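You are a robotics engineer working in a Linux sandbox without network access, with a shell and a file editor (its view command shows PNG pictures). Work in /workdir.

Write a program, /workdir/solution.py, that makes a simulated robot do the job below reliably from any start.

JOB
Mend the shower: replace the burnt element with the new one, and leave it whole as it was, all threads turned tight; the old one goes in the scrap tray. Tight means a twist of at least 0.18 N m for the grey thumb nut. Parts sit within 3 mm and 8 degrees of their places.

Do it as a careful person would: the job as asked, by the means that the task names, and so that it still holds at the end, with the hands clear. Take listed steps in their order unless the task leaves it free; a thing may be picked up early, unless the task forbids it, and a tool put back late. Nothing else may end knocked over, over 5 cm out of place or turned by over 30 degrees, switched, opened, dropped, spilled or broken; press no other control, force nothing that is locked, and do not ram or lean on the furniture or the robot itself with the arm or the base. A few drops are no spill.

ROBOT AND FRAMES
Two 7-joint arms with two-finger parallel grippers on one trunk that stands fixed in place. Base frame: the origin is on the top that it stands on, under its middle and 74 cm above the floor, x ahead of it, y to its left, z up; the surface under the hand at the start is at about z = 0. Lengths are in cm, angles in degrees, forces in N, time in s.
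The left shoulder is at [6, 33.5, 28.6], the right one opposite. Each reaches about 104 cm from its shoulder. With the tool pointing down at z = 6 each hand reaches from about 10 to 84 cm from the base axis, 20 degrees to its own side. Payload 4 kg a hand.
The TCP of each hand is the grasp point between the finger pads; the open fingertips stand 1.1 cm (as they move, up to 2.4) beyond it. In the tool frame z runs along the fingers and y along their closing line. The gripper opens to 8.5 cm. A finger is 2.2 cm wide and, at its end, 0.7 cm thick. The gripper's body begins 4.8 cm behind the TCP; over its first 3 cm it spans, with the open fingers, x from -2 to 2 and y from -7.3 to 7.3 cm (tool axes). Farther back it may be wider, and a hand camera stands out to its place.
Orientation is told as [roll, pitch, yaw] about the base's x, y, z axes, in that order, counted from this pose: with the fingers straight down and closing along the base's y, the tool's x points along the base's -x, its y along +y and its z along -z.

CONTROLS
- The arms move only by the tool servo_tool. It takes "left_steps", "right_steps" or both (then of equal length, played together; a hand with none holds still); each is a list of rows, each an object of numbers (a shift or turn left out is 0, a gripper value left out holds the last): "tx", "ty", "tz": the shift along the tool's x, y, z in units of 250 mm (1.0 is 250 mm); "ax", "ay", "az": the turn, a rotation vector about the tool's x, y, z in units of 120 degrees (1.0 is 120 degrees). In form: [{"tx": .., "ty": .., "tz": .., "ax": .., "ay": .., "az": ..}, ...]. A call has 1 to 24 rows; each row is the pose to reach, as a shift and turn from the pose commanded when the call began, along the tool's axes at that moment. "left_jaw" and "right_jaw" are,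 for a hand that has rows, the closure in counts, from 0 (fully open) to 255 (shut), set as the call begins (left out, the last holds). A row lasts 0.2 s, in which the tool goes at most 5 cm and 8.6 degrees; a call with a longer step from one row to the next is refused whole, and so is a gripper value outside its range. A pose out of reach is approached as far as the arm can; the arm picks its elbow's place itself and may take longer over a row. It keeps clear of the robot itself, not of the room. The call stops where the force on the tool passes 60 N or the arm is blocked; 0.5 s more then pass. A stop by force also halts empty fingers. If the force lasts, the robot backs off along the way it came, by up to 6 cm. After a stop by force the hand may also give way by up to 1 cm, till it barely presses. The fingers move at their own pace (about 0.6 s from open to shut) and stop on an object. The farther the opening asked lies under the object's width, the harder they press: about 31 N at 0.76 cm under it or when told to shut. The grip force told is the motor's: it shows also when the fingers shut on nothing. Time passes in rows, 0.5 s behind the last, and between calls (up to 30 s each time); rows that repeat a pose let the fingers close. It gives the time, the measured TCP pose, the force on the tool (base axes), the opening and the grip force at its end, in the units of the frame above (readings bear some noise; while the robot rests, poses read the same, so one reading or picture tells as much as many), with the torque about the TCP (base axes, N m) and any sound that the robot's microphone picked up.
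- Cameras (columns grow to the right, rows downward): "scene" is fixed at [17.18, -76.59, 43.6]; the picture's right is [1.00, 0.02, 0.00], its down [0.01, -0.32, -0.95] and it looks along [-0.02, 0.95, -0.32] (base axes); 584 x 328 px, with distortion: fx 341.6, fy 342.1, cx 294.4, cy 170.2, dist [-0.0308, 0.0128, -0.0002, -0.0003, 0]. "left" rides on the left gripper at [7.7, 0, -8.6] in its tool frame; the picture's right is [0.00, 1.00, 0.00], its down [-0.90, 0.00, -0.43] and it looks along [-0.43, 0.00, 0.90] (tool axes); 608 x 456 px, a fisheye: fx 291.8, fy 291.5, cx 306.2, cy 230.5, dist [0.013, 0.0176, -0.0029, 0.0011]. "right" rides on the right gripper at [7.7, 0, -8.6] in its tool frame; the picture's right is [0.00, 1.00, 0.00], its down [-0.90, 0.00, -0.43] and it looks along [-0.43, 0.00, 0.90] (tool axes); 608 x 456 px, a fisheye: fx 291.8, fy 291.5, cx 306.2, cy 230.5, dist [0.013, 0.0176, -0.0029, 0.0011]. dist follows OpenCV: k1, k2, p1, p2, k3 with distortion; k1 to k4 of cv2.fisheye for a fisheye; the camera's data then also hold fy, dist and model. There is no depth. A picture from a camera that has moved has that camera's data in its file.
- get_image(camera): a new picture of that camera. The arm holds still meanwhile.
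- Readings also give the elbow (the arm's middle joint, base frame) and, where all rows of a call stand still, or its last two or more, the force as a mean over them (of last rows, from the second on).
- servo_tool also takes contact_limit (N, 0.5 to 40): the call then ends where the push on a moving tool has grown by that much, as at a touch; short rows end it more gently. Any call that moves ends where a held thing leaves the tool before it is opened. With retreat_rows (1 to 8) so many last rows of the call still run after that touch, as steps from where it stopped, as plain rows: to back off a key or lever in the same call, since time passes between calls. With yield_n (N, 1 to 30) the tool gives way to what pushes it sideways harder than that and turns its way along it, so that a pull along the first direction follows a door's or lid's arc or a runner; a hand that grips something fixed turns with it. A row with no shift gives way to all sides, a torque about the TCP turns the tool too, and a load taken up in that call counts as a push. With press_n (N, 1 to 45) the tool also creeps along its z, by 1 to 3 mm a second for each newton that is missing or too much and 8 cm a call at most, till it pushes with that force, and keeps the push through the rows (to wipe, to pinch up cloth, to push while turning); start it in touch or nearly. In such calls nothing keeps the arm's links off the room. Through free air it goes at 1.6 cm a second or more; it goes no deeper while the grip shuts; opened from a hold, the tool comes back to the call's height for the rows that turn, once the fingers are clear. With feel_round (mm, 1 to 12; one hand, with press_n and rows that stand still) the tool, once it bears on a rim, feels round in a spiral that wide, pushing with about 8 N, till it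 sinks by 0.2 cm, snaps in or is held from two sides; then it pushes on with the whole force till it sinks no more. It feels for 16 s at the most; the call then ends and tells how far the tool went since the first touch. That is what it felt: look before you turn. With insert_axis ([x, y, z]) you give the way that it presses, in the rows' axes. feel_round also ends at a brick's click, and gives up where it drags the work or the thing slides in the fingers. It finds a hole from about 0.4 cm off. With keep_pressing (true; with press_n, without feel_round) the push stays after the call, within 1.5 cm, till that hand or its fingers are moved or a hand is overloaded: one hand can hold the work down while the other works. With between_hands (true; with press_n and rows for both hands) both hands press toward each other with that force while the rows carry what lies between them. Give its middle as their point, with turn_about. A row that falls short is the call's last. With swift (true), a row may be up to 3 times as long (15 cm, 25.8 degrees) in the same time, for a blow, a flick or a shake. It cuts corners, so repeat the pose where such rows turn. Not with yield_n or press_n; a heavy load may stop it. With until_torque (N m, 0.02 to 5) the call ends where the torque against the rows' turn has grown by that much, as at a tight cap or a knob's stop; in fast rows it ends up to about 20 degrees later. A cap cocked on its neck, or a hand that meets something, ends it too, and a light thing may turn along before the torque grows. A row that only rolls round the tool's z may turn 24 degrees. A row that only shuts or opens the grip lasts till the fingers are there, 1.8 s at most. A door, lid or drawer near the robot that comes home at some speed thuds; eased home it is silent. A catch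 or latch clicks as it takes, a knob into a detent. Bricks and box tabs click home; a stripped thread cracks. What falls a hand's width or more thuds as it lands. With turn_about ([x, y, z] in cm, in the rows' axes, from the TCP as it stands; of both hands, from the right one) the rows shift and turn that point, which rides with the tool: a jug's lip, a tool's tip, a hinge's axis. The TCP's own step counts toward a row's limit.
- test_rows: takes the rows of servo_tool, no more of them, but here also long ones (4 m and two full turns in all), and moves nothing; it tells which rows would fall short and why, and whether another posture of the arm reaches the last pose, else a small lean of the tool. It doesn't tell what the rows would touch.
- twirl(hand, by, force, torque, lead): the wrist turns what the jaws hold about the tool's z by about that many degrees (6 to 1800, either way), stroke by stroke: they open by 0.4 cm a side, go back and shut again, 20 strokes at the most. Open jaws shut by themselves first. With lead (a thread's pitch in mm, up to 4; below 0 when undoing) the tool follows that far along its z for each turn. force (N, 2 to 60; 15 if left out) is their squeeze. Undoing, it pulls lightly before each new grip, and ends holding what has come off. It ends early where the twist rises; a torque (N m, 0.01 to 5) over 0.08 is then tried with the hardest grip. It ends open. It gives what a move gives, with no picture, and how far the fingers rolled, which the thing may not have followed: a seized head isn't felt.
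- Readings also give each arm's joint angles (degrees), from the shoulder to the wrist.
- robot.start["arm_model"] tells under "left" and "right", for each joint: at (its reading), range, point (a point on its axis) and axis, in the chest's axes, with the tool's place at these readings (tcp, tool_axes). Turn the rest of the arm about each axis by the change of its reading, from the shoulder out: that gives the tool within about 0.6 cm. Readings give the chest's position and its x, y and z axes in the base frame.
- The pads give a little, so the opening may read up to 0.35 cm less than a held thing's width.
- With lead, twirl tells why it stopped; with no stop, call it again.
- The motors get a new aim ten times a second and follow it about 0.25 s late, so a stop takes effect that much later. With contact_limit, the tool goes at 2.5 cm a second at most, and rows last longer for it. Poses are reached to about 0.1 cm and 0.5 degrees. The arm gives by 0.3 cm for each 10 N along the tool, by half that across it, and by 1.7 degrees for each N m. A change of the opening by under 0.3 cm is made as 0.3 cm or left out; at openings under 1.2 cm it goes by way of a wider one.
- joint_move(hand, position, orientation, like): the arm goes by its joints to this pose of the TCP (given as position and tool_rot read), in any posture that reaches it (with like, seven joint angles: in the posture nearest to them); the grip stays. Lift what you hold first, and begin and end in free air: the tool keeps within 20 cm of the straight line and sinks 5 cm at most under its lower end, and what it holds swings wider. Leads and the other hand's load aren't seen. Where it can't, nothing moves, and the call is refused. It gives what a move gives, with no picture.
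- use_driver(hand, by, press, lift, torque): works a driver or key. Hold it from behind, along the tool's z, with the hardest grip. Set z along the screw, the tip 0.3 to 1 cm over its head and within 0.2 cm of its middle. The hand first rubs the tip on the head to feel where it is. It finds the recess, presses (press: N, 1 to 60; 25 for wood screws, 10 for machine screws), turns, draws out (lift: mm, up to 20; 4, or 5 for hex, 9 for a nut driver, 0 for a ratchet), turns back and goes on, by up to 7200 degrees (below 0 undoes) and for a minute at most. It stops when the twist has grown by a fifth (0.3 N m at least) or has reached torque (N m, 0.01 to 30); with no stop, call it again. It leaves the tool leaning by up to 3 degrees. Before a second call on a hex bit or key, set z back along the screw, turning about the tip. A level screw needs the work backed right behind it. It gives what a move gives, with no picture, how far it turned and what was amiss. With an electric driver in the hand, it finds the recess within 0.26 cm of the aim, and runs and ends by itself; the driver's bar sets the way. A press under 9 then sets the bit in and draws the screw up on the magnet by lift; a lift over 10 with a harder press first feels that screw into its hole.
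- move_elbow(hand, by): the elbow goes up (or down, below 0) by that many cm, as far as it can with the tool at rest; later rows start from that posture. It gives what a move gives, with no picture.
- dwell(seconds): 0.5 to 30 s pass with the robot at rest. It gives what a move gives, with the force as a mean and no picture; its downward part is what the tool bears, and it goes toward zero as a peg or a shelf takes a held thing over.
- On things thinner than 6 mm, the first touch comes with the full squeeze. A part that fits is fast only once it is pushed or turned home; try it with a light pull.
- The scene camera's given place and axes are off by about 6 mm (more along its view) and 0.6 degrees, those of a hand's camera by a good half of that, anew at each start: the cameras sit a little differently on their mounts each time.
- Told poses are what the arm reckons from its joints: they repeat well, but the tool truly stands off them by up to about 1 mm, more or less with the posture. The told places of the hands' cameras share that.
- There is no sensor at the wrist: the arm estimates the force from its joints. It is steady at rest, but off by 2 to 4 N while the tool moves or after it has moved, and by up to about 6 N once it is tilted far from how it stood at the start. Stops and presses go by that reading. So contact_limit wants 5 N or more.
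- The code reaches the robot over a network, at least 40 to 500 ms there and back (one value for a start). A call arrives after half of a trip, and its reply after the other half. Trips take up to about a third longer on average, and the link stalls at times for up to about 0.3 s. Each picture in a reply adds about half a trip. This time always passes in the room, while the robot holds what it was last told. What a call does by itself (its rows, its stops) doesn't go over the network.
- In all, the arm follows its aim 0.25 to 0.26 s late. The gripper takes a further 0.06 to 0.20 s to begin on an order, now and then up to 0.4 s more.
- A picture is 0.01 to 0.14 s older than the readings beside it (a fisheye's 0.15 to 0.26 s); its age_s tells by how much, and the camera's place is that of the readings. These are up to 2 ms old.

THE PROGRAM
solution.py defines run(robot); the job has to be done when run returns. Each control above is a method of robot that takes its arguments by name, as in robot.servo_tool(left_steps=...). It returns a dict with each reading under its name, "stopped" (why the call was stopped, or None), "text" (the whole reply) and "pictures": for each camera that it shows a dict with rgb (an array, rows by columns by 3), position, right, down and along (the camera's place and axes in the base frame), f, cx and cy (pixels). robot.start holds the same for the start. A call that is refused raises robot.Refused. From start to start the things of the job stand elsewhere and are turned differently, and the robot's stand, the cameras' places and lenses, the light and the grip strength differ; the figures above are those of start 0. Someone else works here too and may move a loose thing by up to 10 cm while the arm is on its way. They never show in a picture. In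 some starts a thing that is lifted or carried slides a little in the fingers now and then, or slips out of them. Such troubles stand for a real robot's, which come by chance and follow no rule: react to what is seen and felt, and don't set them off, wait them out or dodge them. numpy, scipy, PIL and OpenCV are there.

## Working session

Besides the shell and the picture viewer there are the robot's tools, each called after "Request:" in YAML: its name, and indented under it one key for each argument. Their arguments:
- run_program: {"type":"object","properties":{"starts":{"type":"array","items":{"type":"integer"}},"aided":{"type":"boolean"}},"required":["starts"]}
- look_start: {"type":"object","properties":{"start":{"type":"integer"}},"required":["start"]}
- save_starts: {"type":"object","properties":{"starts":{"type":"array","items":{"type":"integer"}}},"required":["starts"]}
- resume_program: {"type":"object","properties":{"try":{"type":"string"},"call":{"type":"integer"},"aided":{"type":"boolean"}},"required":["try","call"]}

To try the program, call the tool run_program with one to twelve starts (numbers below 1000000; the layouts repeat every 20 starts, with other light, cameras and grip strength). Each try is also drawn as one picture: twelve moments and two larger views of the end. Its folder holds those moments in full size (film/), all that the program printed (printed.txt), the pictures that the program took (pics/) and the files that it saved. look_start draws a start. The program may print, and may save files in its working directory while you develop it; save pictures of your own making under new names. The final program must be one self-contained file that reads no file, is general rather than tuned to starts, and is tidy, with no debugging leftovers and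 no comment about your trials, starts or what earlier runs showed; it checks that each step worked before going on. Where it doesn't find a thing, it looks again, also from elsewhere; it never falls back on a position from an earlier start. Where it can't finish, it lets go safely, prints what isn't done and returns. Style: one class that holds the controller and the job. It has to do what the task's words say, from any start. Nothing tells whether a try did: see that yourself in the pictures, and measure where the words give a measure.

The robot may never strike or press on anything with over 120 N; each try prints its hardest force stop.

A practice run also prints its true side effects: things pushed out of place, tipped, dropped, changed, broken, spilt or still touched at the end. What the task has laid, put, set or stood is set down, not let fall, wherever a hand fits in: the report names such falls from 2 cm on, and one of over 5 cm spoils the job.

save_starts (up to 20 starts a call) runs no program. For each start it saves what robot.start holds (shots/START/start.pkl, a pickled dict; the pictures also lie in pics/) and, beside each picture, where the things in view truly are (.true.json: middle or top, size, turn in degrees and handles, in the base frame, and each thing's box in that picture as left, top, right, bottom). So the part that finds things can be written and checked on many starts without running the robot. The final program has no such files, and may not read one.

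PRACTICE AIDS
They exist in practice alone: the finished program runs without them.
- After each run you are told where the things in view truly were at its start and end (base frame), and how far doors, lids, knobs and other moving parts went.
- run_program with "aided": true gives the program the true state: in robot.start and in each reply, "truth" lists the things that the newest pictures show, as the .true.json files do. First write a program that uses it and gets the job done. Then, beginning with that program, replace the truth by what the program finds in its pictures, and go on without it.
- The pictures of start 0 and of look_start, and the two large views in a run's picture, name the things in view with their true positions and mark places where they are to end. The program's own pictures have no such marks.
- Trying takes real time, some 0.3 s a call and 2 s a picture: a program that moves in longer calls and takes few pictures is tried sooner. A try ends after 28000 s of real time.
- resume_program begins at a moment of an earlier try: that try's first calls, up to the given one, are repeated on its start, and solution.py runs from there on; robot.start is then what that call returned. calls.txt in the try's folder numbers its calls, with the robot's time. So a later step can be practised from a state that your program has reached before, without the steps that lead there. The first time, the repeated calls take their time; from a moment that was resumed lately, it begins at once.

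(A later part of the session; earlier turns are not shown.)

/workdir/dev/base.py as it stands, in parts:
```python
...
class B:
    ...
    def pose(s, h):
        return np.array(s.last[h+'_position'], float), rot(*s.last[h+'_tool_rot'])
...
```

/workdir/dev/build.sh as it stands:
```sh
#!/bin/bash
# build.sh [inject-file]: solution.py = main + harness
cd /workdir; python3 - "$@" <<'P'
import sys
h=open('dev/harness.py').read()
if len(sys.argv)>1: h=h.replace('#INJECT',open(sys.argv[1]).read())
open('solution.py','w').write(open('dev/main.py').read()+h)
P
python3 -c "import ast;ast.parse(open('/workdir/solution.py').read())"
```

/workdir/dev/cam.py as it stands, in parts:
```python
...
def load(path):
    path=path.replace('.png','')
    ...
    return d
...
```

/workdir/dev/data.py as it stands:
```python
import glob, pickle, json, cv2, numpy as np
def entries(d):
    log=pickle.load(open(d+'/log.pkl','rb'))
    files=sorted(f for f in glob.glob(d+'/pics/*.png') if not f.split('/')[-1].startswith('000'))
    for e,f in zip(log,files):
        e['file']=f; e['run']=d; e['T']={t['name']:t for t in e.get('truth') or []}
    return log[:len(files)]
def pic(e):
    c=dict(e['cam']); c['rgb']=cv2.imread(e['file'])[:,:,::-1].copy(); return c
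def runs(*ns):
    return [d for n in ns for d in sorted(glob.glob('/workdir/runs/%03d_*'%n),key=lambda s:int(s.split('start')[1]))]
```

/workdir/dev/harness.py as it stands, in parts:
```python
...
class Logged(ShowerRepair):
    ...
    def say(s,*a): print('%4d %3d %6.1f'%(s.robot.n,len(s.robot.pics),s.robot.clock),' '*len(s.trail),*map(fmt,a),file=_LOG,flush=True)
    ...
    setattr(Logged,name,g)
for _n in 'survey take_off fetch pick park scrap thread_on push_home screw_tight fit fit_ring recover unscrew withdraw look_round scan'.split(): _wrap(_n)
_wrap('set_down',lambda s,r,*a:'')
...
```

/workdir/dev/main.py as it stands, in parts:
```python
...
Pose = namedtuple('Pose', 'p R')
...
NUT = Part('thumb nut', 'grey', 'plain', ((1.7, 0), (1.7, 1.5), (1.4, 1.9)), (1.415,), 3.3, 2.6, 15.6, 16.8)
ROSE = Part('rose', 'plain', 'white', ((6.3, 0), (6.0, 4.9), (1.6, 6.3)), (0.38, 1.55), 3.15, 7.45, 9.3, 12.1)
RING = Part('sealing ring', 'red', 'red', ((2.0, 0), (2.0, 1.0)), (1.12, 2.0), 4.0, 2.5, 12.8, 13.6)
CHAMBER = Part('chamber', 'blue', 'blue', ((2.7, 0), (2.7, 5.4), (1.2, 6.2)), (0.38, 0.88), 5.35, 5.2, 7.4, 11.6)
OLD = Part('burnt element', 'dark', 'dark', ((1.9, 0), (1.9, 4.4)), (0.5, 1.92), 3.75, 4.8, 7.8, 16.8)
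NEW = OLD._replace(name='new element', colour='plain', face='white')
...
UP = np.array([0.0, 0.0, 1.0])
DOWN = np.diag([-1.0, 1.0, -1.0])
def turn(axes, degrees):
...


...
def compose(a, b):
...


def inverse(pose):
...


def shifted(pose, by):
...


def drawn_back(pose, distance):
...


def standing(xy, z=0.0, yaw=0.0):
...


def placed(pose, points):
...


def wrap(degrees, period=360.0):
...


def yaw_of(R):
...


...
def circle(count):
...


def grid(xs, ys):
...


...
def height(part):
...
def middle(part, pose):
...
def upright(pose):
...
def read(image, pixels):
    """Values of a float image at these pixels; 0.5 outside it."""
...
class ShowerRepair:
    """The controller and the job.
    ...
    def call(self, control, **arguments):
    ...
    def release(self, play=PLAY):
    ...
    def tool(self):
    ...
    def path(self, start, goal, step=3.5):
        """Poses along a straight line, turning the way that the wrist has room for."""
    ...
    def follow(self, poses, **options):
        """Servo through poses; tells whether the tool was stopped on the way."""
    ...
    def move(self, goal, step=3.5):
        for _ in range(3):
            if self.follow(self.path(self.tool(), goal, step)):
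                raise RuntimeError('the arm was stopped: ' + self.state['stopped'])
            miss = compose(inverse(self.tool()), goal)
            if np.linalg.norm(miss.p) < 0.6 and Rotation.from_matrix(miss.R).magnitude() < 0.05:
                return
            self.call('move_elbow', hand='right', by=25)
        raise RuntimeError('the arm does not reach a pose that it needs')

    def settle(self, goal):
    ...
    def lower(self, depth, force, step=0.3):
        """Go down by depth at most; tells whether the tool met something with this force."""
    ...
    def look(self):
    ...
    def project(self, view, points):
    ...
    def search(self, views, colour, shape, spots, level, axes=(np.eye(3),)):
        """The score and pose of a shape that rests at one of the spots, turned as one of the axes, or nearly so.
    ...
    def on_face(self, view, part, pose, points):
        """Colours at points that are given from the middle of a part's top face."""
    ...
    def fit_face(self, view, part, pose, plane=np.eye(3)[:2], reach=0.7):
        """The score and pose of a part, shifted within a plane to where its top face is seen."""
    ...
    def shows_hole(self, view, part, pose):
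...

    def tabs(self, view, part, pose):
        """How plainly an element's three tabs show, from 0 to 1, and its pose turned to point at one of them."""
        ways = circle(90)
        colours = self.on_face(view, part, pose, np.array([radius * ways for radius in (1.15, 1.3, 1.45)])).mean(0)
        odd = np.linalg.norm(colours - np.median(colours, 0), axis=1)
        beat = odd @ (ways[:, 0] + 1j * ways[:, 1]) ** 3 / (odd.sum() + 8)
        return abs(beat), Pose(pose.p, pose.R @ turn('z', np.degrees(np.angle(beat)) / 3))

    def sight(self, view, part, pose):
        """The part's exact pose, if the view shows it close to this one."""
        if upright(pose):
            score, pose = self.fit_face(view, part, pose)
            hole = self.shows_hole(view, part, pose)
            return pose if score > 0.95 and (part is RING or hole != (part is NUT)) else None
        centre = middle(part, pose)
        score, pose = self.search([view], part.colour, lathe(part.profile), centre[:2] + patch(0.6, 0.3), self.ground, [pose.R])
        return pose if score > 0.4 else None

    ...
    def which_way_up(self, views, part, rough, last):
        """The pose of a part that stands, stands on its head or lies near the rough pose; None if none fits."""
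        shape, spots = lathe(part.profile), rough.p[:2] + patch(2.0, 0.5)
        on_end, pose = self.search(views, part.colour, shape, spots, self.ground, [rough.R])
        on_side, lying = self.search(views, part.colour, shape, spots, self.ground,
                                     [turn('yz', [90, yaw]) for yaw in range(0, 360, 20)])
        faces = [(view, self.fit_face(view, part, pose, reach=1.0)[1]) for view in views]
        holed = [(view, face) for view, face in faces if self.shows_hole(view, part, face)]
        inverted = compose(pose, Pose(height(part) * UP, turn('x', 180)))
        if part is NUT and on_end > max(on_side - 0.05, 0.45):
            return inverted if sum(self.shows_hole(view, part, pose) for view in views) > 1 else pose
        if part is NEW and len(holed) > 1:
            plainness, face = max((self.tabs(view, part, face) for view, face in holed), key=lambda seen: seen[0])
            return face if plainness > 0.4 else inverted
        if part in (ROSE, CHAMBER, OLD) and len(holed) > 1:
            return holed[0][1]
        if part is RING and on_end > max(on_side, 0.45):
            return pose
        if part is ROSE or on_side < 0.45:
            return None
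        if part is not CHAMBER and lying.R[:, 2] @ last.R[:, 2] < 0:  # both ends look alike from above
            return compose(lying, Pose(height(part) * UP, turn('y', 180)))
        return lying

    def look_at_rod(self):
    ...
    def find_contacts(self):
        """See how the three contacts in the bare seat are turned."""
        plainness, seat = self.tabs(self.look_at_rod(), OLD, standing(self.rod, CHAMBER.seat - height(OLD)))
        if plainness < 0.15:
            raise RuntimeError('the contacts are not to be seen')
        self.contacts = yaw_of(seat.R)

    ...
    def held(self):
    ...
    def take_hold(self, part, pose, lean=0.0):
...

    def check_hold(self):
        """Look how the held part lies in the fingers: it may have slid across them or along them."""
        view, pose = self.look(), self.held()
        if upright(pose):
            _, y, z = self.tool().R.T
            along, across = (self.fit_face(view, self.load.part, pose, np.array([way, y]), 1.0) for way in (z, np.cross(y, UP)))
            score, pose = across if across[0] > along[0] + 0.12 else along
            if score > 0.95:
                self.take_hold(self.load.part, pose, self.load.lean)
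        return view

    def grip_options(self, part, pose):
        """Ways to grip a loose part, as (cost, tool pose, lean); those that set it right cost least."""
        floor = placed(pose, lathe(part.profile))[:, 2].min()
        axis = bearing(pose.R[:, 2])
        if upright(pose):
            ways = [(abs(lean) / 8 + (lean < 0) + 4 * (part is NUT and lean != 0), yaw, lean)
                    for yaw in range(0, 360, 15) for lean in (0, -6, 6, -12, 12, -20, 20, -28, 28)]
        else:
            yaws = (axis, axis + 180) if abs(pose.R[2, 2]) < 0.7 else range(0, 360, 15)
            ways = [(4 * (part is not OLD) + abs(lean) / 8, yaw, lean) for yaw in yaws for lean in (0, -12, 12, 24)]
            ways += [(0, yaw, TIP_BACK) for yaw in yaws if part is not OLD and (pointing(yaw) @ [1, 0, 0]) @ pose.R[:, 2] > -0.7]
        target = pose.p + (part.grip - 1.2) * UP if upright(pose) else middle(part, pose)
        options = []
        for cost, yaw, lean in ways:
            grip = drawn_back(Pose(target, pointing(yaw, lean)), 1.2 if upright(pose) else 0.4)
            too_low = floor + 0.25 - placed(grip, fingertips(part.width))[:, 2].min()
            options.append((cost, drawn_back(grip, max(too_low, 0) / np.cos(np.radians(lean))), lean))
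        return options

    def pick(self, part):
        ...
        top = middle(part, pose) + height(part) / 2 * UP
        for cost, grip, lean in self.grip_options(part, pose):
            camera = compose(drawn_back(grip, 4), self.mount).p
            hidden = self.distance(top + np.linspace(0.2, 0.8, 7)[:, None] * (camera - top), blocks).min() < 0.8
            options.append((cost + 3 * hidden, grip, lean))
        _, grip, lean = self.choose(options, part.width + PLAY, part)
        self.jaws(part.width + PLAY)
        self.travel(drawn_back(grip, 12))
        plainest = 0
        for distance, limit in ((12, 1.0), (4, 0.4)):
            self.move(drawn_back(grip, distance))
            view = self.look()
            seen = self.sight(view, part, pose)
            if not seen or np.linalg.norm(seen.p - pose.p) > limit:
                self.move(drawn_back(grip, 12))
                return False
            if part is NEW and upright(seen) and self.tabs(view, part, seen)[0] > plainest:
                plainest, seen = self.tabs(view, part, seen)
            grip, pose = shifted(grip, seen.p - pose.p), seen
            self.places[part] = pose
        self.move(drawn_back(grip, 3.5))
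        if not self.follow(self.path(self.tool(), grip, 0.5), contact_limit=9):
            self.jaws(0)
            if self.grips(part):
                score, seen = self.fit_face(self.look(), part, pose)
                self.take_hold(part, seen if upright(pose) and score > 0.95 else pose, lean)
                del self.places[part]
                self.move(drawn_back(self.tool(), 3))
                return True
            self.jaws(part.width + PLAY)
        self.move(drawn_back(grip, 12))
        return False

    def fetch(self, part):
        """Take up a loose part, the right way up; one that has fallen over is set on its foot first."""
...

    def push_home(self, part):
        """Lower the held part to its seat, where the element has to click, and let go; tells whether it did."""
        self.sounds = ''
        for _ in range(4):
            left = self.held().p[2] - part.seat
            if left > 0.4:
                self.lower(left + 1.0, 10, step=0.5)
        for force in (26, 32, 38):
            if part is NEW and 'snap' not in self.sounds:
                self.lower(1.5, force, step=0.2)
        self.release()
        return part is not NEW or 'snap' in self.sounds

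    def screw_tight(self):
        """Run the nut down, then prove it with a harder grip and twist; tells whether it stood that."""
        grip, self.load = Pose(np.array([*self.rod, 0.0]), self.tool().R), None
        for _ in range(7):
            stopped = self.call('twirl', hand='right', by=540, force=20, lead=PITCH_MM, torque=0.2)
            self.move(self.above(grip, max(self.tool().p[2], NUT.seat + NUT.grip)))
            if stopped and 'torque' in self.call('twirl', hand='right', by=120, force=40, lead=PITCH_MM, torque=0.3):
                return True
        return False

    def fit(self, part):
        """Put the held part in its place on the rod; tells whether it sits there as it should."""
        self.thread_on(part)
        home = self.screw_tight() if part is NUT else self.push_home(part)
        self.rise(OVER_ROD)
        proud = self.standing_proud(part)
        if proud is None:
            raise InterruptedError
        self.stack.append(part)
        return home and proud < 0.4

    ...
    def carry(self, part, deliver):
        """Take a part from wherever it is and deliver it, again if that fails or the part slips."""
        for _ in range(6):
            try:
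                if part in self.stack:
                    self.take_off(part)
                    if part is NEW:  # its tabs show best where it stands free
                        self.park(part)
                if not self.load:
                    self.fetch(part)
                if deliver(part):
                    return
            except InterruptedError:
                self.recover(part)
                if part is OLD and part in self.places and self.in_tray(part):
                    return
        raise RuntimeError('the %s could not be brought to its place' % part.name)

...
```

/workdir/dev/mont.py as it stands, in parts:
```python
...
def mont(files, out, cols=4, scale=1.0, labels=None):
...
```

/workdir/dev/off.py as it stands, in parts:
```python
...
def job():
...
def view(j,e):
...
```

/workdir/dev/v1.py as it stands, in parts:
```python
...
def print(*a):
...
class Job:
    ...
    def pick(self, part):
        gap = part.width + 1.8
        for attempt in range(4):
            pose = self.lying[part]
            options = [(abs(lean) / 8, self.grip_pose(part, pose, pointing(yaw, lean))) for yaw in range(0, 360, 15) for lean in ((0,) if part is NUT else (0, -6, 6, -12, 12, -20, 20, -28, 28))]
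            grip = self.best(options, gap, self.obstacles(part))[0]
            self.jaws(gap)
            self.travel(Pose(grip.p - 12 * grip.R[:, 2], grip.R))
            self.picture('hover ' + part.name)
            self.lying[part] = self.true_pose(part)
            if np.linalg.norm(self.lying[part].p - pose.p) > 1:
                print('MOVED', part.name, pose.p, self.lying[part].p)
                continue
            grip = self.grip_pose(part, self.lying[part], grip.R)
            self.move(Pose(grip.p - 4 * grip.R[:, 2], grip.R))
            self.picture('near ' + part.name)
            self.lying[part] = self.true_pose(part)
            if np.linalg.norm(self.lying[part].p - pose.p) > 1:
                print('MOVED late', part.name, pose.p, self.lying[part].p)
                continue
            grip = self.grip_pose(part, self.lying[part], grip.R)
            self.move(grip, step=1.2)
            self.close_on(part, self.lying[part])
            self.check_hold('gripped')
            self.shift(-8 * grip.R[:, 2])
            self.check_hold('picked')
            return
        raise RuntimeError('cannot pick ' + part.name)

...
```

```bash
cd /workdir; cat > dev/tr.py <<'E'
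import sys; sys.path.insert(0,'/workdir/dev')
from off import *
d,name=sys.argv[1],sys.argv[2]; lo=int(sys.argv[3]) if len(sys.argv)>3 else 0; hi=int(sys.argv[4]) if len(sys.argv)>4 else 999
for i,e in enumerate(pickle.load(open(d+'/log.pkl','rb'))):
    t=[t for t in e['truth'] or [] if name in t['name']]
    if t and lo<=i+1<=hi:
        t=t[0]; s=e['state']; tool=Pose(np.array(s['right_position']), turn('xyz', s['right_tool_rot']) @ DOWN)
        print(i+1,e['n'],e['tag'][-50:].ljust(50),t['centre'],t['yaw'],'tilt',t['tilt'],'| tool yaw %.1f'%yaw_of(tool.R),'rel %.1f'%wrap(t['yaw']-yaw_of(tool.R)),placed(inverse(tool),np.array([*t['centre'][:2],np.mean(t['foot_top_z'])])),s['right_finger_gap'])
E
python3 dev/tr.py runs/018_start47 "new element" 33 45; python3 dev/tr.py runs/018_start47 "rose" 14 60;  python3 dev/tr.py runs/018_start50 "rose" 42 60
```

```text
33 164 fetch new element/seek new element/look_round      [9.2, -1.5, 2.2] -154.0 tilt 0 | tool yaw -16.2 rel -137.8 [ 6.34 -0.05 14.  ] 4.76
34 170 fetch new element/pick new element                 [9.2, -1.5, 2.2] -154.0 tilt 0 | tool yaw -179.9 rel 25.9 [-0.1   0.09 14.58] 5.57
35 173 fetch new element/pick new element                 [9.2, -1.5, 2.2] -154.0 tilt 0 | tool yaw 180.0 rel 26.0 [-0.04  0.14  6.63] 5.57
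36 178 fetch new element/pick new element                 [9.2, -1.4, 2.2] -153.0 tilt 0 | tool yaw 180.0 rel 27.0 [-0.13  0.05  2.62] 3.8
37 183 fit new element/thread_on new element/check_hold   [21.4, 0.0, 21.5] -99.0 tilt 0 | tool yaw -121.3 rel 22.3 [-0.15 -0.02  2.66] 3.77
38 192 fit new element/standing_proud new element         [21.5, 0.0, 10.0] -105.0 tilt 0 | tool yaw -114.9 rel 9.9 [ 0.02 -0.02 13.54] 5.6
39 199 fetch chamber/pick chamber                         [21.5, 0.0, 10.0] -105.0 tilt 0 | tool yaw 180.0 rel 75.0 [-17.59 -30.46   7.28] 7.19
40 202 fetch chamber/pick chamber                         [21.5, 0.0, 10.0] -105.0 tilt 0 | tool yaw 180.0 rel 75.0 [-17.56 -30.57  -0.76] 7.19
41 207 fetch chamber/pick chamber                         [21.5, 0.0, 10.0] -105.0 tilt 0 | tool yaw 180.0 rel 75.0 [-17.63 -30.52  -4.75] 5.31
42 212 fit chamber/thread_on chamber/check_hold           [21.5, 0.0, 10.0] -105.0 tilt 0 | tool yaw -115.2 rel 10.2 [-0.14 -0.12 14.42] 5.31
43 220 fit chamber/standing_proud chamber                 [21.5, 0.0, 10.0] -105.0 tilt 0 | tool yaw -115.2 rel 10.2 [-0.19 -0.01 13.51] 7.13
44 223 fit_ring/standing_proud sealing ring               [21.5, 0.0, 10.0] -105.0 tilt 0 | tool yaw -115.2 rel 10.2 [ 0.06 -0.   13.51] 7.13
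45 228 fetch rose/pick rose                               [21.5, 0.0, 10.0] -105.0 tilt 0 | tool yaw -119.9 rel 14.9 [-27.54  -0.88   9.62] 4.99
14 71 park thumb nut/set_down                            [21.5, 0.0, 12.4] -90.0 tilt 0 | tool yaw -105.1 rel 15.1 [-20.08   4.35  -0.14] 5.08
15 81 take_off rose/check_hold                           [21.5, 0.0, 21.9] -90.0 tilt 0 | tool yaw -115.1 rel 25.1 [-0.19  0.02  4.35] 3.19
16 85 park rose/set_down/check_hold                      [36.0, 23.4, 7.3] -98.0 tilt 1 | tool yaw -119.8 rel 21.8 [-0.18  0.02  4.35] 3.16
17 91 park rose/set_down                                 [36.0, 23.5, 3.2] -99.0 tilt 0 | tool yaw -120.3 rel 21.3 [-0.1  -0.   14.32] 4.96
18 100 take_off chamber/check_hold                        [36.0, 23.5, 3.2] -99.0 tilt 0 | tool yaw -115.2 rel 16.2 [27.34  3.1  20.86] 5.31
19 105 park chamber/set_down/check_hold                   [36.0, 23.5, 3.2] -99.0 tilt 0 | tool yaw 179.9 rel 81.1 [ -3.11 -53.91   6.28] 5.31
20 111 park chamber/set_down                              [36.0, 23.5, 3.2] -99.0 tilt 0 | tool yaw 180.0 rel 81.0 [ -3.02 -54.08  12.24] 7.13
21 122 take_off burnt element/check_hold                  [36.0, 23.5, 3.2] -99.0 tilt 0 | tool yaw -115.0 rel 16.0 [27.3   3.06 20.48] 3.77
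22 127 scrap burnt element/look_round                     [36.0, 23.5, 3.2] -99.0 tilt 0 | tool yaw 179.5 rel 81.5 [ 26.01 -37.1   14.85] 3.77
23 130 scrap burnt element/look_round                     [36.0, 23.5, 3.2] -99.0 tilt 0 | tool yaw -100.8 rel 1.8 [41.08 18.78 14.86] 3.77
24 133 scrap burnt element/look_round                     [36.0, 23.5, 3.2] -99.0 tilt 0 | tool yaw -20.6 rel -78.4 [-11.76  43.78  14.98] 3.77
25 137 scrap burnt element/set_down/check_hold            [36.0, 23.5, 3.2] -99.0 tilt 0 | tool yaw -164.8 rel 65.8 [ 33.75 -28.98  -2.57] 3.77
26 143 scrap burnt element/set_down                       [36.0, 23.5, 3.2] -99.0 tilt 0 | tool yaw -165.2 rel 66.2 [ 32.35 -29.24   3.13] 4.76
27 146 rnt element/set_down/seek burnt element/look_round [36.0, 23.5, 3.2] -99.0 tilt 0 | tool yaw 176.8 rel 84.2 [ 23.17 -38.    14.09] 4.76
28 149 rnt element/set_down/seek burnt element/look_round [36.0, 23.5, 3.2] -99.0 tilt 0 | tool yaw -103.8 rel 4.8 [41.75 15.78 13.75] 4.76
29 152 rnt element/set_down/seek burnt element/look_round [36.0, 23.5, 3.2] -99.0 tilt 0 | tool yaw -23.5 rel -75.5 [-8.47 43.72 13.93] 4.76
30 155 find_contacts                                      [36.0, 23.5, 3.2] -99.0 tilt 0 | tool yaw -115.1 rel 16.1 [27.3   3.21 20.3 ] 4.76
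31 158 fetch new element/seek new element/look_round      [36.0, 23.5, 3.2] -99.0 tilt 0 | tool yaw -176.4 rel 77.4 [ 28.01 -23.31  13.07] 4.76
32 161 fetch new element/seek new element/look_round      [36.0, 23.5, 3.2] -99.0 tilt 0 | tool yaw -96.5 rel -2.5 [33.89 23.42 13.01] 4.76
33 164 fetch new element/seek new element/look_round      [36.0, 23.5, 3.2] -99.0 tilt 0 | tool yaw -16.2 rel -82.8 [-12.42  31.44  13.14] 4.76
34 170 fetch new element/pick new element                 [36.0, 23.5, 3.2] -99.0 tilt 0 | tool yaw -179.9 rel 80.9 [ 26.75 -24.85  13.59] 5.57
35 173 fetch new element/pick new element                 [36.0, 23.5, 3.2] -99.0 tilt 0 | tool yaw 180.0 rel 81.0 [ 26.76 -24.86   5.68] 5.57
36 178 fetch new element/pick new element                 [36.0, 23.5, 3.2] -99.0 tilt 0 | tool yaw 180.0 rel 81.0 [ 26.67 -24.85   1.67] 3.8
37 183 fit new element/thread_on new element/check_hold   [36.0, 23.5, 3.2] -99.0 tilt 0 | tool yaw -121.3 rel 22.3 [27.51  0.24 21.01] 3.77
38 192 fit new element/standing_proud new element         [36.0, 23.5, 3.2] -99.0 tilt 0 | tool yaw -114.9 rel 15.9 [27.49  3.24 20.2 ] 5.6
39 199 fetch chamber/pick chamber                         [36.0, 23.5, 3.2] -99.0 tilt 0 | tool yaw 180.0 rel 81.0 [ -3.09 -53.95  14.17] 7.19
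40 202 fetch chamber/pick chamber                         [36.0, 23.5, 3.2] -99.0 tilt 0 | tool yaw 180.0 rel 81.0 [ -3.06 -54.06   6.13] 7.19
41 207 fetch chamber/pick chamber                         [36.0, 23.5, 3.2] -99.0 tilt 0 | tool yaw 180.0 rel 81.0 [ -3.13 -54.02   2.1 ] 5.31
42 212 fit chamber/thread_on chamber/check_hold           [36.0, 23.5, 3.2] -99.0 tilt 0 | tool yaw -115.2 rel 16.2 [27.31  3.01 21.22] 5.31
43 220 fit chamber/standing_proud chamber                 [36.0, 23.5, 3.2] -99.0 tilt 0 | tool yaw -115.2 rel 16.2 [27.23  3.09 20.46] 7.13
44 223 fit_ring/standing_proud sealing ring               [36.0, 23.5, 3.2] -99.0 tilt 0 | tool yaw -115.2 rel 16.2 [27.53  3.12 20.21] 7.13
45 228 fetch rose/pick rose                               [36.0, 23.5, 3.2] -99.0 tilt 0 | tool yaw -119.9 rel 20.9 [ 0.09 -0.03 16.38] 4.99
46 231 fetch rose/pick rose                               [36.0, 23.5, 3.2] -99.0 tilt 0 | tool yaw -119.9 rel 20.9 [-0.07  0.04  8.33] 4.99
47 236 fetch rose/pick rose                               [36.0, 23.5, 3.2] -99.0 tilt 0 | tool yaw -119.9 rel 20.9 [ 0.03 -0.    4.36] 3.16
48 241 fit rose/thread_on rose/check_hold                 [21.6, 0.0, 22.4] -99.0 tilt 0 | tool yaw -115.0 rel 16.0 [-0.05 -0.    4.35] 3.13
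49 252 fit rose/standing_proud rose                       [21.5, 0.0, 12.4] -98.0 tilt 0 | tool yaw -115.3 rel 17.3 [-0.1  -0.04 11.05] 5.05
50 257 fetch thumb nut/pick thumb nut                     [21.5, 0.0, 12.4] -98.0 tilt 0 | tool yaw -105.0 rel 7.0 [-20.24   4.28   2.24] 5.05
51 260 fetch thumb nut/pick thumb nut                     [21.5, 0.0, 12.4] -98.0 tilt 0 | tool yaw -105.0 rel 7.0 [-20.23   4.19  -5.83] 5.05
52 265 fetch thumb nut/pick thumb nut                     [21.5, 0.0, 12.4] -98.0 tilt 0 | tool yaw -104.9 rel 6.9 [-20.22   4.19  -9.96] 3.28
53 270 fit thumb nut/thread_on thumb nut/check_hold       [21.5, 0.0, 12.4] -98.0 tilt 0 | tool yaw -24.9 rel -73.1 [-0.08 -0.11  9.42] 3.28
54 277 fit thumb nut/thread_on thumb nut/check_hold       [21.5, 0.0, 12.4] -98.0 tilt 0 | tool yaw -25.0 rel -73.0 [-0.09 -0.08  6.52] 3.28
55 296 fit thumb nut/standing_proud thumb nut             [21.5, 0.0, 12.4] -98.0 tilt 0 | tool yaw -115.1 rel 17.1 [-0.11 -0.01 11.01] 4.99
42 229 fetch rose/pick rose                               [37.6, -44.0, 3.2] -170.0 tilt 0 | tool yaw 165.0 rel 25.0 [-0.05  0.08 16.34] 5.01
43 232 fetch rose/pick rose                               [37.6, -44.0, 3.2] -170.0 tilt 0 | tool yaw 165.0 rel 25.0 [0.1  0.   8.39] 5.01
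44 237 fetch rose/pick rose                               [37.6, -44.0, 3.2] -170.0 tilt 0 | tool yaw 165.0 rel 25.0 [0.14 0.03 4.29] 3.16
45 242 fit rose/thread_on rose/check_hold                 [21.6, 0.1, 22.5] -94.0 tilt 1 | tool yaw -115.1 rel 21.1 [ 0.13 -0.06  4.29] 3.16
46 250 fit rose/standing_proud rose                       [21.5, 0.0, 12.4] -94.0 tilt 0 | tool yaw -115.1 rel 21.1 [ 0.11 -0.06 11.01] 4.96
47 255 fetch thumb nut/pick thumb nut                     [21.5, 0.0, 12.4] -94.0 tilt 0 | tool yaw -120.1 rel 26.1 [-21.25  -4.49   2.08] 4.96
48 258 fetch thumb nut/pick thumb nut                     [21.5, 0.0, 12.4] -94.0 tilt 0 | tool yaw -120.1 rel 26.1 [-21.24  -4.44  -5.87] 4.96
49 263 fetch thumb nut/pick thumb nut                     [21.5, 0.0, 12.4] -94.0 tilt 0 | tool yaw -120.1 rel 26.1 [-21.18  -4.43  -9.97] 3.28
50 268 fit thumb nut/thread_on thumb nut/check_hold       [21.5, 0.0, 12.4] -94.0 tilt 0 | tool yaw -25.4 rel -68.6 [0.07 0.09 9.29] 3.28
51 272 fit thumb nut/thread_on thumb nut/check_hold       [21.5, 0.0, 12.4] -94.0 tilt 0 | tool yaw -25.4 rel -68.6 [-0.03 -0.01  5.96] 3.28
52 291 fit thumb nut/standing_proud thumb nut             [21.5, 0.0, 12.4] -94.0 tilt 0 | tool yaw -115.2 rel 21.2 [-0.04 -0.01 11.06] 5.01
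```

```bash
cd /workdir; cat >> dev/off.py <<'E'
def load(d):
    """a run of main+harness: job with its calibration, entries"""
    j=job(); S=pickle.load(open(d+'/job.pkl','rb'))
    j.mount=Pose(*S['mount']); j.rod=S['rod']; j.board=S['board'] and Pose(*S['board']); j.tray=S['tray'] and Pose(*S['tray']); j.open_table=S['open_table']
    return j,entries(d)
def foot(t): return np.array([*t['centre'][:2],t['foot_top_z'][0]])
def rect(j,v,centre,half=2.4,n=150):
    g=np.linspace(-half,half,n); P=np.column_stack([grid(g,g),np.zeros(n*n)])@v.tool.R.T*[-1,-1,1]
    P[:,2]=0
    return read(v.rgb,j.project(v,(centre+P).reshape(n,n,3))).astype(np.uint8)[:,:,::-1].copy()
E
cat > /tmp/t8.py <<'E'
import sys; sys.path.insert(0,'dev')
from off import *
ims=[];lab=[]
J=pickle.load(open('/tmp/J.pkl','rb'))
for d in runs(18):
    j,E=load(d)
    for e in E:
        if e['tag'].startswith('fit new element'):
            v=view(j,e); t=e['T']['new element']; pose=j.fit_face(v,NEW,standing(foot(t),foot(t)[2]))[1]
            tb,tp=j.tabs(v,NEW,pose); ims.append(rect(j,v,pose.p+4.4*UP)); lab.append('%.2f %.0f'%(tb,wrap(yaw_of(tp.R)-t['yaw']-30,120)))
for d in runs(15,16):
    j=job(); j.mount,j.rod=J[d]
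    for e in entries(d):
        if e['tag'] in('over rod new element','seated new element') and 'new element' in e['T']:
            v=view(j,e); t=e['T']['new element']; pose=j.fit_face(v,NEW,standing(foot(t),foot(t)[2]))[1]
            tb,tp=j.tabs(v,NEW,pose); ims.append(rect(j,v,pose.p+4.4*UP)); lab.append('%.2f %.0f'%(tb,wrap(yaw_of(tp.R)-t['yaw']-30,120)))
mont(ims,'pics/m2.png',12,1.0,lab)
E
python3 /tmp/t8.py
```

```text
(no output)
```

View /workdir/pics/m2.png

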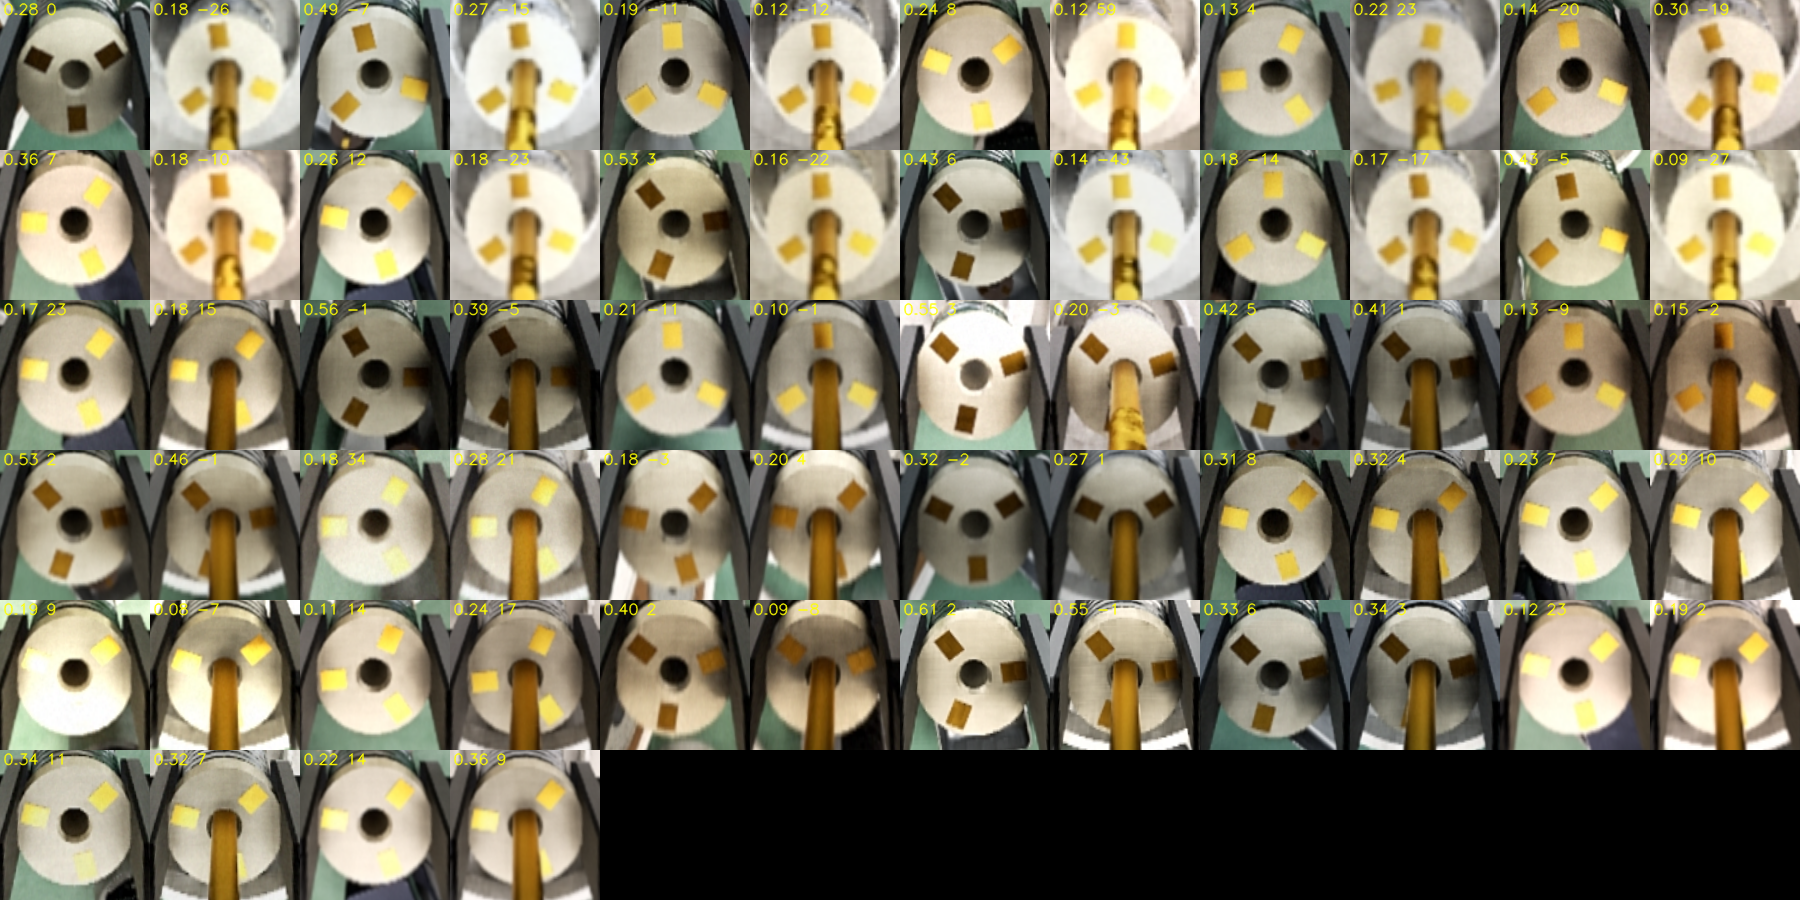

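```bash
cd /workdir; python3 - <<'E'
s=open('dev/main.py').read()
i=s.index("    def tabs(self"); k=s.index("    def sight(self")
s=s[:i]+'''    def tabs(self, view, pose):
        """How plainly three brass tabs show on an element's top, and its pose turned to point at one of them."""
        red, _, blue = self.on_face(view, NEW, pose, np.array([radius * circle(360) for radius in (1.15, 1.3, 1.45)])).T
        yellow = ((red - blue) / (red + blue + 2)).mean(1)
        sides = [np.roll(yellow, way * 8) - np.roll(yellow, way * 17) for way in (-1, 1)]
        scores = np.sqrt(np.maximum(sides, 0)).mean(0).reshape(3, 120)
        yaw = scores.sum(0).argmax()
        return np.median(scores[:, yaw]), Pose(pose.p, pose.R @ turn('z', wrap(yaw, 120)))

'''+s[k:]
open('dev/main.py','w').write(s)
E
cat > /tmp/t8.py <<'E'
import sys; sys.path.insert(0,'dev')
from off import *
from collections import defaultdict
R=defaultdict(list)
J=pickle.load(open('/tmp/J.pkl','rb'))
for d in runs(18,15,16):
    if '018' in d: j,E=load(d)
    else: j=job(); j.mount,j.rod=J[d]; E=entries(d)
    for e in E:
        if 'new element' in e['tag'] and 'new element' in e['T'] and e['T']['new element']['tilt']<10:
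            v=view(j,e); t=e['T']['new element']; pose=j.fit_face(v,NEW,standing(foot(t),foot(t)[2]))[1]
            tb,tp=j.tabs(v,pose); R[e['tag'][-40:]+(' held' if e.get('load') or e['state']['right_finger_gap']<4 else '')].append((tb,wrap(yaw_of(tp.R)-t['yaw']-30,120)))
        if e['tag'] in('bare seat','find_contacts'):
            tb,tp=j.tabs(view(j,e),standing(j.rod,3.0)); R['seat'].append((tb,wrap(yaw_of(tp.R)-60,120)))
        if e['tag'] in('hover shower rose','hover grey thumb nut','hover blue heating chamber'):
            n=e['tag'][6:]; t=e['T'].get(n)
            if t: tb,tp=j.tabs(view(j,e),standing(foot(t),t['foot_top_z'][1]-4.4)); R['none '+n].append((tb,0))
for k in R:
    a=np.array(R[k]); print(k.ljust(48),len(a),np.percentile(a[:,0],[0,10,50,100]),np.percentile(a[:,1],[0,10,50,90,100]))
E
python3 /tmp/t8.py
```

```text
seat                                             33 [0.21 0.25 0.29 0.34] [-11.  -6.  -2.   1.   3.]
 new element/seek new element/look_round         42 [0.01 0.16 0.46 0.56] [-2.  0.  0.  0.  1.]
fetch new element/pick new element               26 [0.21 0.32 0.43 0.6 ] [-1. -1.  0.  0.  1.]
fetch new element/pick new element held          12 [0.41 0.43 0.5  0.6 ] [-1. -1.  0.  0.  0.]
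element/thread_on new element/check_hold held    12 [0.35 0.37 0.45 0.63] [-1.  -1.   0.   0.9  1. ]
t new element/standing_proud new element         12 [0.41 0.42 0.44 0.46] [-1. -1.  0.  0.  0.]
hover new element                                24 [0.17 0.2  0.42 0.5 ] [-1.  -0.7  0.   1.   1. ]
near new element                                 24 [0.2  0.37 0.46 0.59] [-1. -1.  0.  1.  1.]
gripped new element held                         21 [0.13 0.38 0.46 0.62] [-1. -1.  0.  1.  1.]
over rod new element held                        20 [0.01 0.2  0.47 0.62] [-1. -1.  0.  1.  1.]
seated new element held                          20 [0.17 0.25 0.4  0.62] [-3. -1.  0.  1.  2.]
fitted new element                               20 [0.01 0.02 0.41 0.53] [-2.  -1.   1.  16.1 29. ]
none blue heating chamber                        20 [0.04 0.05 0.07 0.17] [0. 0. 0. 0. 0.]
none shower rose                                 22 [0.01 0.01 0.02 0.03] [0. 0. 0. 0. 0.]
none grey thumb nut                              19 [0.02 0.03 0.04 0.06] [0. 0. 0. 0. 0.]
picked new element held                          11 [0.33 0.37 0.48 0.62] [-1. -1.  0.  0.  0.]
```

```bash
cd /workdir; sed -i 's|yellow = ((red - blue) / (red + blue + 2)).mean(1)|yellow = (red - blue).mean(1) / 25|' dev/main.py; python3 /tmp/t8.py; cat > /tmp/t9.py <<'E'
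import sys; sys.path.insert(0,'dev')
from off import *
ims=[];lab=[]
for d in runs(18):
    j,E=load(d)
    for e in E:
        if e['tag']=='find_contacts':
            v=view(j,e); ims.append(rect(j,v,np.r_[j.rod,7.4])); lab.append(str([int(wrap(yaw_of(j.tabs(v,standing(j.rod,z-4.4))[1].R)-60,120)) for z in (7.2,7.4,7.6,7.8)]))
mont(ims,'pics/m2.png',6,1.5,lab)
E
python3 /tmp/t9.py
```

```text
seat                                             33 [0.27 0.31 0.34 0.37] [-4. -1.  0.  0.  2.]
 new element/seek new element/look_round         42 [0.01 0.18 0.42 0.48] [-2.  0.  0.  0.  1.]
fetch new element/pick new element               26 [0.23 0.34 0.42 0.49] [-1.  0.  0.  0.  0.]
fetch new element/pick new element held          12 [0.4  0.42 0.45 0.48] [-1. -1.  0.  0.  0.]
element/thread_on new element/check_hold held    12 [0.33 0.38 0.41 0.47] [-1.  -0.9  0.   0.   0. ]
t new element/standing_proud new element         12 [0.4  0.4  0.42 0.44] [-1. -1.  0.  0.  0.]
hover new element                                24 [0.19 0.22 0.39 0.48] [-1.  -0.7  0.   1.   1. ]
near new element                                 24 [0.21 0.38 0.44 0.55] [-1.  -0.7  0.   0.7  1. ]
gripped new element held                         21 [0.09 0.39 0.43 0.48] [-1.  0.  0.  1.  1.]
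over rod new element held                        20 [0.04 0.22 0.39 0.47] [-1. -1.  0.  1.  3.]
seated new element held                          20 [0.19 0.26 0.36 0.42] [-2. -1.  0.  1.  2.]
fitted new element                               20 [0.02 0.09 0.38 0.48] [-2.  -1.1  0.5 10.1 13. ]
none blue heating chamber                        20 [0.03 0.04 0.05 0.08] [0. 0. 0. 0. 0.]
none shower rose                                 22 [0.01 0.02 0.03 0.04] [0. 0. 0. 0. 0.]
none grey thumb nut                              19 [0.02 0.02 0.03 0.05] [0. 0. 0. 0. 0.]
picked new element held                          11 [0.36 0.38 0.43 0.47] [-1.  0.  0.  0.  0.]
```

View /workdir/pics/m2.png

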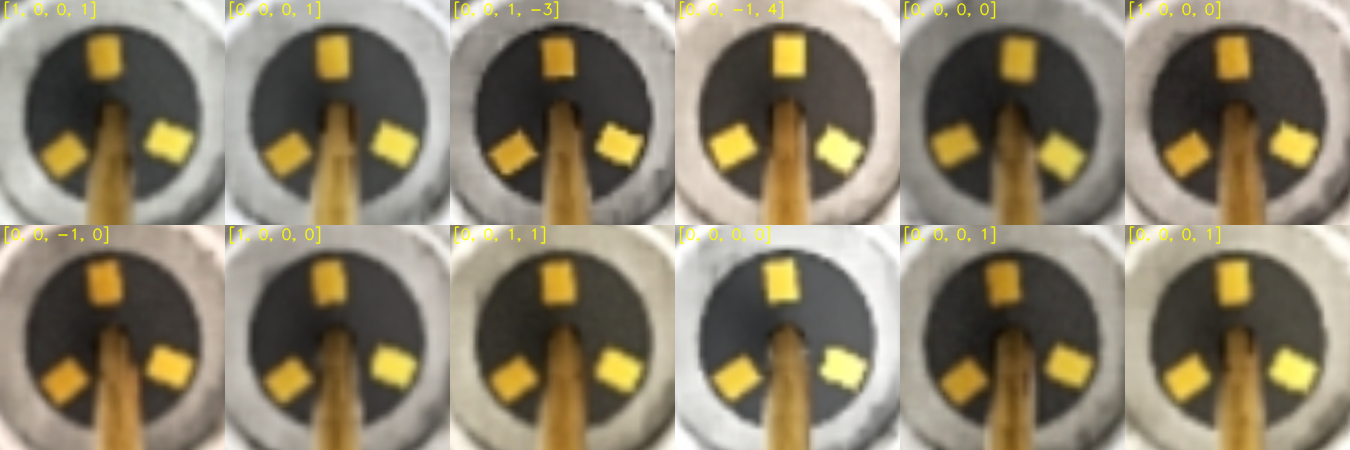

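```bash
cd /workdir; for d in runs/018_*; do echo "== $d"; grep -n -e "pick => False" -e RAISED -e "recover" -e "move_elbow" -e "sight.*=> None" -e "short" -e "set_down => False" -e "thud" -e "room -" -e "room 0\.[0-4]" $d/log.txt | cut -c1-190; echo "   lower8:" $(grep "lower 8" $d/log.txt | sed -e 's/.*=> //' -e 's/ z.*foot//' | tr '\n' ';'); done
```

```text
== runs/018_start42
155: 198  34  512.9     ! move_elbow {'hand': 'right', 'by': 25} -> None None (21.49,5.02,22.43) gap 5.57 F (-0.70,-0.40,1.00) J7 46.60 
   lower8: False 15.25;False 10.12;False 10.54;True 16.33;
== runs/018_start43
111: 153  29  499.8    sight burnt element => None err [0.87 0.65 0.44] true yaw -122.0 tilt 0
   lower8: False 15.30;False 10.15;False 10.61;True 16.32;
== runs/018_start44
104: 145  26  426.8    sight burnt element => None err [-0.43  1.37  0.44] true yaw -66.0 tilt 0
169: 192  37  498.9     ! move_elbow {'hand': 'right', 'by': 25} -> None None (21.60,0.19,22.67) gap 5.60 F (2.00,0.10,-0.20) J7 6.00 
   lower8: False 15.30;False 10.10;False 10.64;True 16.34;
== runs/018_start45
155: 188  34  515.4     ! move_elbow {'hand': 'right', 'by': 25} -> None None (26.54,0.00,22.59) gap 5.55 F (0.70,-1.60,-2.40) J7 -54.60 
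   lower8: False 15.28;False 10.09;False 10.58;True 16.32;
== runs/018_start46
103: 140  26  430.8    sight burnt element => None err [ 1.55 -0.42  0.43] true yaw -146.0 tilt 0
   lower8: False 15.27;False 10.07;False 10.60;True 16.35;
== runs/018_start47
104: 143  26  472.1    sight burnt element => None err [1.07 0.36 0.44] true yaw -138.0 tilt 0
142: 164  33  507.7    choose 0.00 P([ 9.26 -1.39  4.8 ] yaw 180 up -1.00) 0 room 0.0 J7 -84
   lower8: False 15.27;False 10.07;False 10.67;True 16.37;
== runs/018_start48
104: 151  26  471.7    sight burnt element => None err [0.57 1.4  0.45] true yaw -111.0 tilt 0
148: 180  35  519.2    sight new element => None err [1.56 8.32 0.  ] true yaw 79.0 tilt 0
149: 181  35  521.3   pick => False 
   lower8: False 15.24;False 10.01;False 10.59;True 16.33;
== runs/018_start49
   lower8: False 15.29;False 10.15;False 10.59;True 16.32;
== runs/018_start50
   lower8: False 15.29;False 10.08;False 10.60;True 15.87;
== runs/018_start51
104: 142  26  456.4    sight burnt element => None err [ 1.26 -0.28  0.59] true yaw -168.0 tilt 0
209: 229  46  580.4    sight rose => None err [3.38 8.2  0.06] true yaw -94.0 tilt 0
210: 230  46  582.2   pick => False 
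   lower8: False 15.25;False 10.04;False 10.59;True 16.34;
== runs/018_start52
   lower8: False 15.31;False 10.12;False 10.63;True 16.30;
== runs/018_start53
155: 187  34  565.6     ! move_elbow {'hand': 'right', 'by': 25} -> None None (26.55,9.99,22.45) gap 5.62 F (1.40,0.40,-1.10) J7 -0.70 
   lower8: False 15.31;False 10.11;False 10.63;True 16.36;
```

```bash
cd /workdir; python3 - <<'E'
s=open('dev/main.py').read()
def rep(a,b,n=1):
    global s
    assert s.count(a)==n,(a,s.count(a))
    s=s.replace(a,b)
def between(a,b,new):
    global s
    i=s.index(a); k=s.index(b,i); s=s[:i]+new+s[k:]
between('''        """How plainly three brass tabs''','''        red, _, blue''','''        """The pose of an element, turned to point at one of the three brass tabs on its top; None if they don't show."""
''')
rep("        return np.median(scores[:, yaw]), Pose(pose.p, pose.R @ turn('z', wrap(yaw, 120)))","        return Pose(pose.p, pose.R @ turn('z', wrap(yaw, 120))) if np.median(scores[:, yaw]) > 0.15 else None")
between("    def sight(self","        centre = middle(part, pose)\n        score, pose = self.search([view]",'''    def sight(self, view, part, pose):
        """The part's exact pose, if the view shows it close to this one."""
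        if upright(pose):
            score, pose = self.fit_face(view, part, pose)
            return pose if score > 0.95 and (part is RING or self.shows_hole(view, part, pose) != (part is NUT)) else None
''')
between("        if part is NEW and len(holed) > 1:","        if part in (ROSE, CHAMBER, OLD)",'''        if part is NEW and len(holed) > 1:
            return next(filter(None, (self.tabs(view, face) for view, face in holed)), inverted)
''')
between("        plainness, seat = self.tabs(","            raise RuntimeError('the contacts",'''        seat = self.tabs(self.look_at_rod(), standing(self.rod, CHAMBER.seat - height(NEW)))
        if not seat:
''')
between("    def check_hold(self):","    def grip_options(",'''    def check_hold(self):
        """Look how the held part lies in the fingers: it may have slid along or across them, or turned."""
        view, pose, (part, _, lean) = self.look(), self.held(), self.load
        if upright(pose):
            _, y, z = self.tool().R.T
            along, across = (self.fit_face(view, part, pose, np.array([way, y]), 1.0) for way in (z, np.cross(y, UP)))
            score, pose = across if across[0] > along[0] + 0.12 else along
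            if score > 0.95:
                self.take_hold(part, part is NEW and self.tabs(view, pose) or pose, lean)

''')
between("        plainest = 0\n","            if not seen or np.linalg.norm(seen.p",'''        for distance, limit in ((12, 1.0), (4, 0.4)):
            self.move(drawn_back(grip, distance))
            seen = self.sight(self.look(), part, pose)
''')
between("            if part is NEW and upright(seen)","            grip, pose = shifted(grip","")
rep("                self.move(drawn_back(self.tool(), 3))\n","                self.move(drawn_back(self.tool(), 3))\n                self.check_hold()\n")
between("                    if part is NEW:  # its tabs","                if deliver(part):",'''                else:
                    self.fetch(part)
''')
rep('''        for _ in range(3):
            if self.follow(self.path(self.tool(), goal, step)):''','''        for attempt in range(4):
            if attempt > 1:
                self.call('move_elbow', hand='right', by=25)
            if self.follow(self.path(self.tool(), goal, step)):''')
rep('''                return
            self.call('move_elbow', hand='right', by=25)
''','''                return
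''')
between("    def push_home(self, part):","    def screw_tight(",'''    def sink_to(self, z):
        """Lower the held part till its foot is at z or it meets its seat."""
        for _ in range(4):
            if self.held().p[2] > z + 0.9:
                self.lower(self.held().p[2] - z, 10, step=0.5)

    def push_home(self, part):
        self.sink_to(part.seat - 0.6)
        self.release()
        return True

    def plug_in(self):
        """Push the new element on with its tabs over the contacts, and let go; tells whether it clicked there."""
        self.sink_to(NEW.seat + 1.2)
        self.check_hold()
        for _ in range(3):
            askew = wrap(yaw_of(self.held().R) - self.contacts, 120)
            above_seat = Pose(np.r_[self.held().p[:2], NEW.seat + 1.2], turn('z', -askew) @ self.held().R)
            self.move(compose(above_seat, inverse(self.load.hold)), step=0.4)
            self.sounds = ''
            for force in (26, 32, 38):
                if 'snap' not in self.sounds:
                    self.lower(2.2, force, step=0.25)
            self.check_hold()
            if abs(wrap(yaw_of(self.held().R) - self.contacts, 120)) < 4:
                break
        self.release()
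        return 'snap' in self.sounds

''')
rep("home = self.screw_tight() if part is NUT else self.push_home(part)","home = self.screw_tight() if part is NUT else self.plug_in() if part is NEW else self.push_home(part)")
open('dev/main.py','w').write(s)
h=open('dev/harness.py').read()
h=h.replace("push_home screw_tight","push_home plug_in screw_tight")
open('dev/harness.py','w').write(h)
E
cat > dev/inj1.py <<'E'
import random
class Dropper:
    CHANCE=0.4
def _follow(s,poses,**o):
    if not hasattr(s,'rng'):
        s.rng=random.Random(float(s.focal[0])); s.plan={}; s.run_len=0
    if s.load and s.trail and not o:
        part=s.load.part; key=(part.name,'fit' if s.contacts is not None else 'off')
        if key not in s.plan:
            s.plan[key]=s.rng.uniform(4,45) if s.rng.random()<Dropper.CHANCE else None; s.run_len=0
        if s.plan[key] is not None:
            d=s.run_len+np.cumsum(np.linalg.norm(np.diff([s.tool().p]+[p.p for p in poses],axis=0),axis=1))
            if d[-1]>s.plan[key]:
                i=int(np.argmax(d>s.plan[key])); s.plan[key]=None
                if i: ShowerRepair.follow(s,poses[:i])
                s.load=None
                s.say('INJECTED DROP',part,s.tool())
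                ShowerRepair.follow(s,poses[i:i+3],right_jaw=int(255*(1-(part.width+0.8)/8.5)))
                s.call('dwell',seconds=0.5)
                raise InterruptedError
            s.run_len=d[-1]
    return ShowerRepair.follow(s,poses,**o)
Logged.follow=_follow
E
dev/build.sh dev/inj1.py; cd /tmp; python3 -c "
import sys; sys.path.insert(0,'/workdir'); import solution"; grep -n "def sink_to" -A 32 /workdir/dev/main.py
```

```text
901:    def sink_to(self, z):
902-        """Lower the held part till its foot is at z or it meets its seat."""
903-        for _ in range(4):
904-            if self.held().p[2] > z + 0.9:
905-                self.lower(self.held().p[2] - z, 10, step=0.5)
906-
907-    def push_home(self, part):
908-        self.sink_to(part.seat - 0.6)
909-        self.release()
910-        return True
911-
912-    def plug_in(self):
913-        """Push the new element on with its tabs over the contacts, and let go; tells whether it clicked there."""
914-        self.sink_to(NEW.seat + 1.2)
915-        self.check_hold()
916-        for _ in range(3):
917-            askew = wrap(yaw_of(self.held().R) - self.contacts, 120)
918-            above_seat = Pose(np.r_[self.held().p[:2], NEW.seat + 1.2], turn('z', -askew) @ self.held().R)
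919-            self.move(compose(above_seat, inverse(self.load.hold)), step=0.4)
920-            self.sounds = ''
921-            for force in (26, 32, 38):
922-                if 'snap' not in self.sounds:
923-                    self.lower(2.2, force, step=0.25)
924-            self.check_hold()
925-            if abs(wrap(yaw_of(self.held().R) - self.contacts, 120)) < 4:
926-                break
927-        self.release()
928-        return 'snap' in self.sounds
929-
930-    def screw_tight(self):
931-        """Run the nut down, then prove it with a harder grip and twist; tells whether it stood that."""
932-        grip, self.load = Pose(np.array([*self.rod, 0.0]), self.tool().R), None
933-        for _ in range(7):
```

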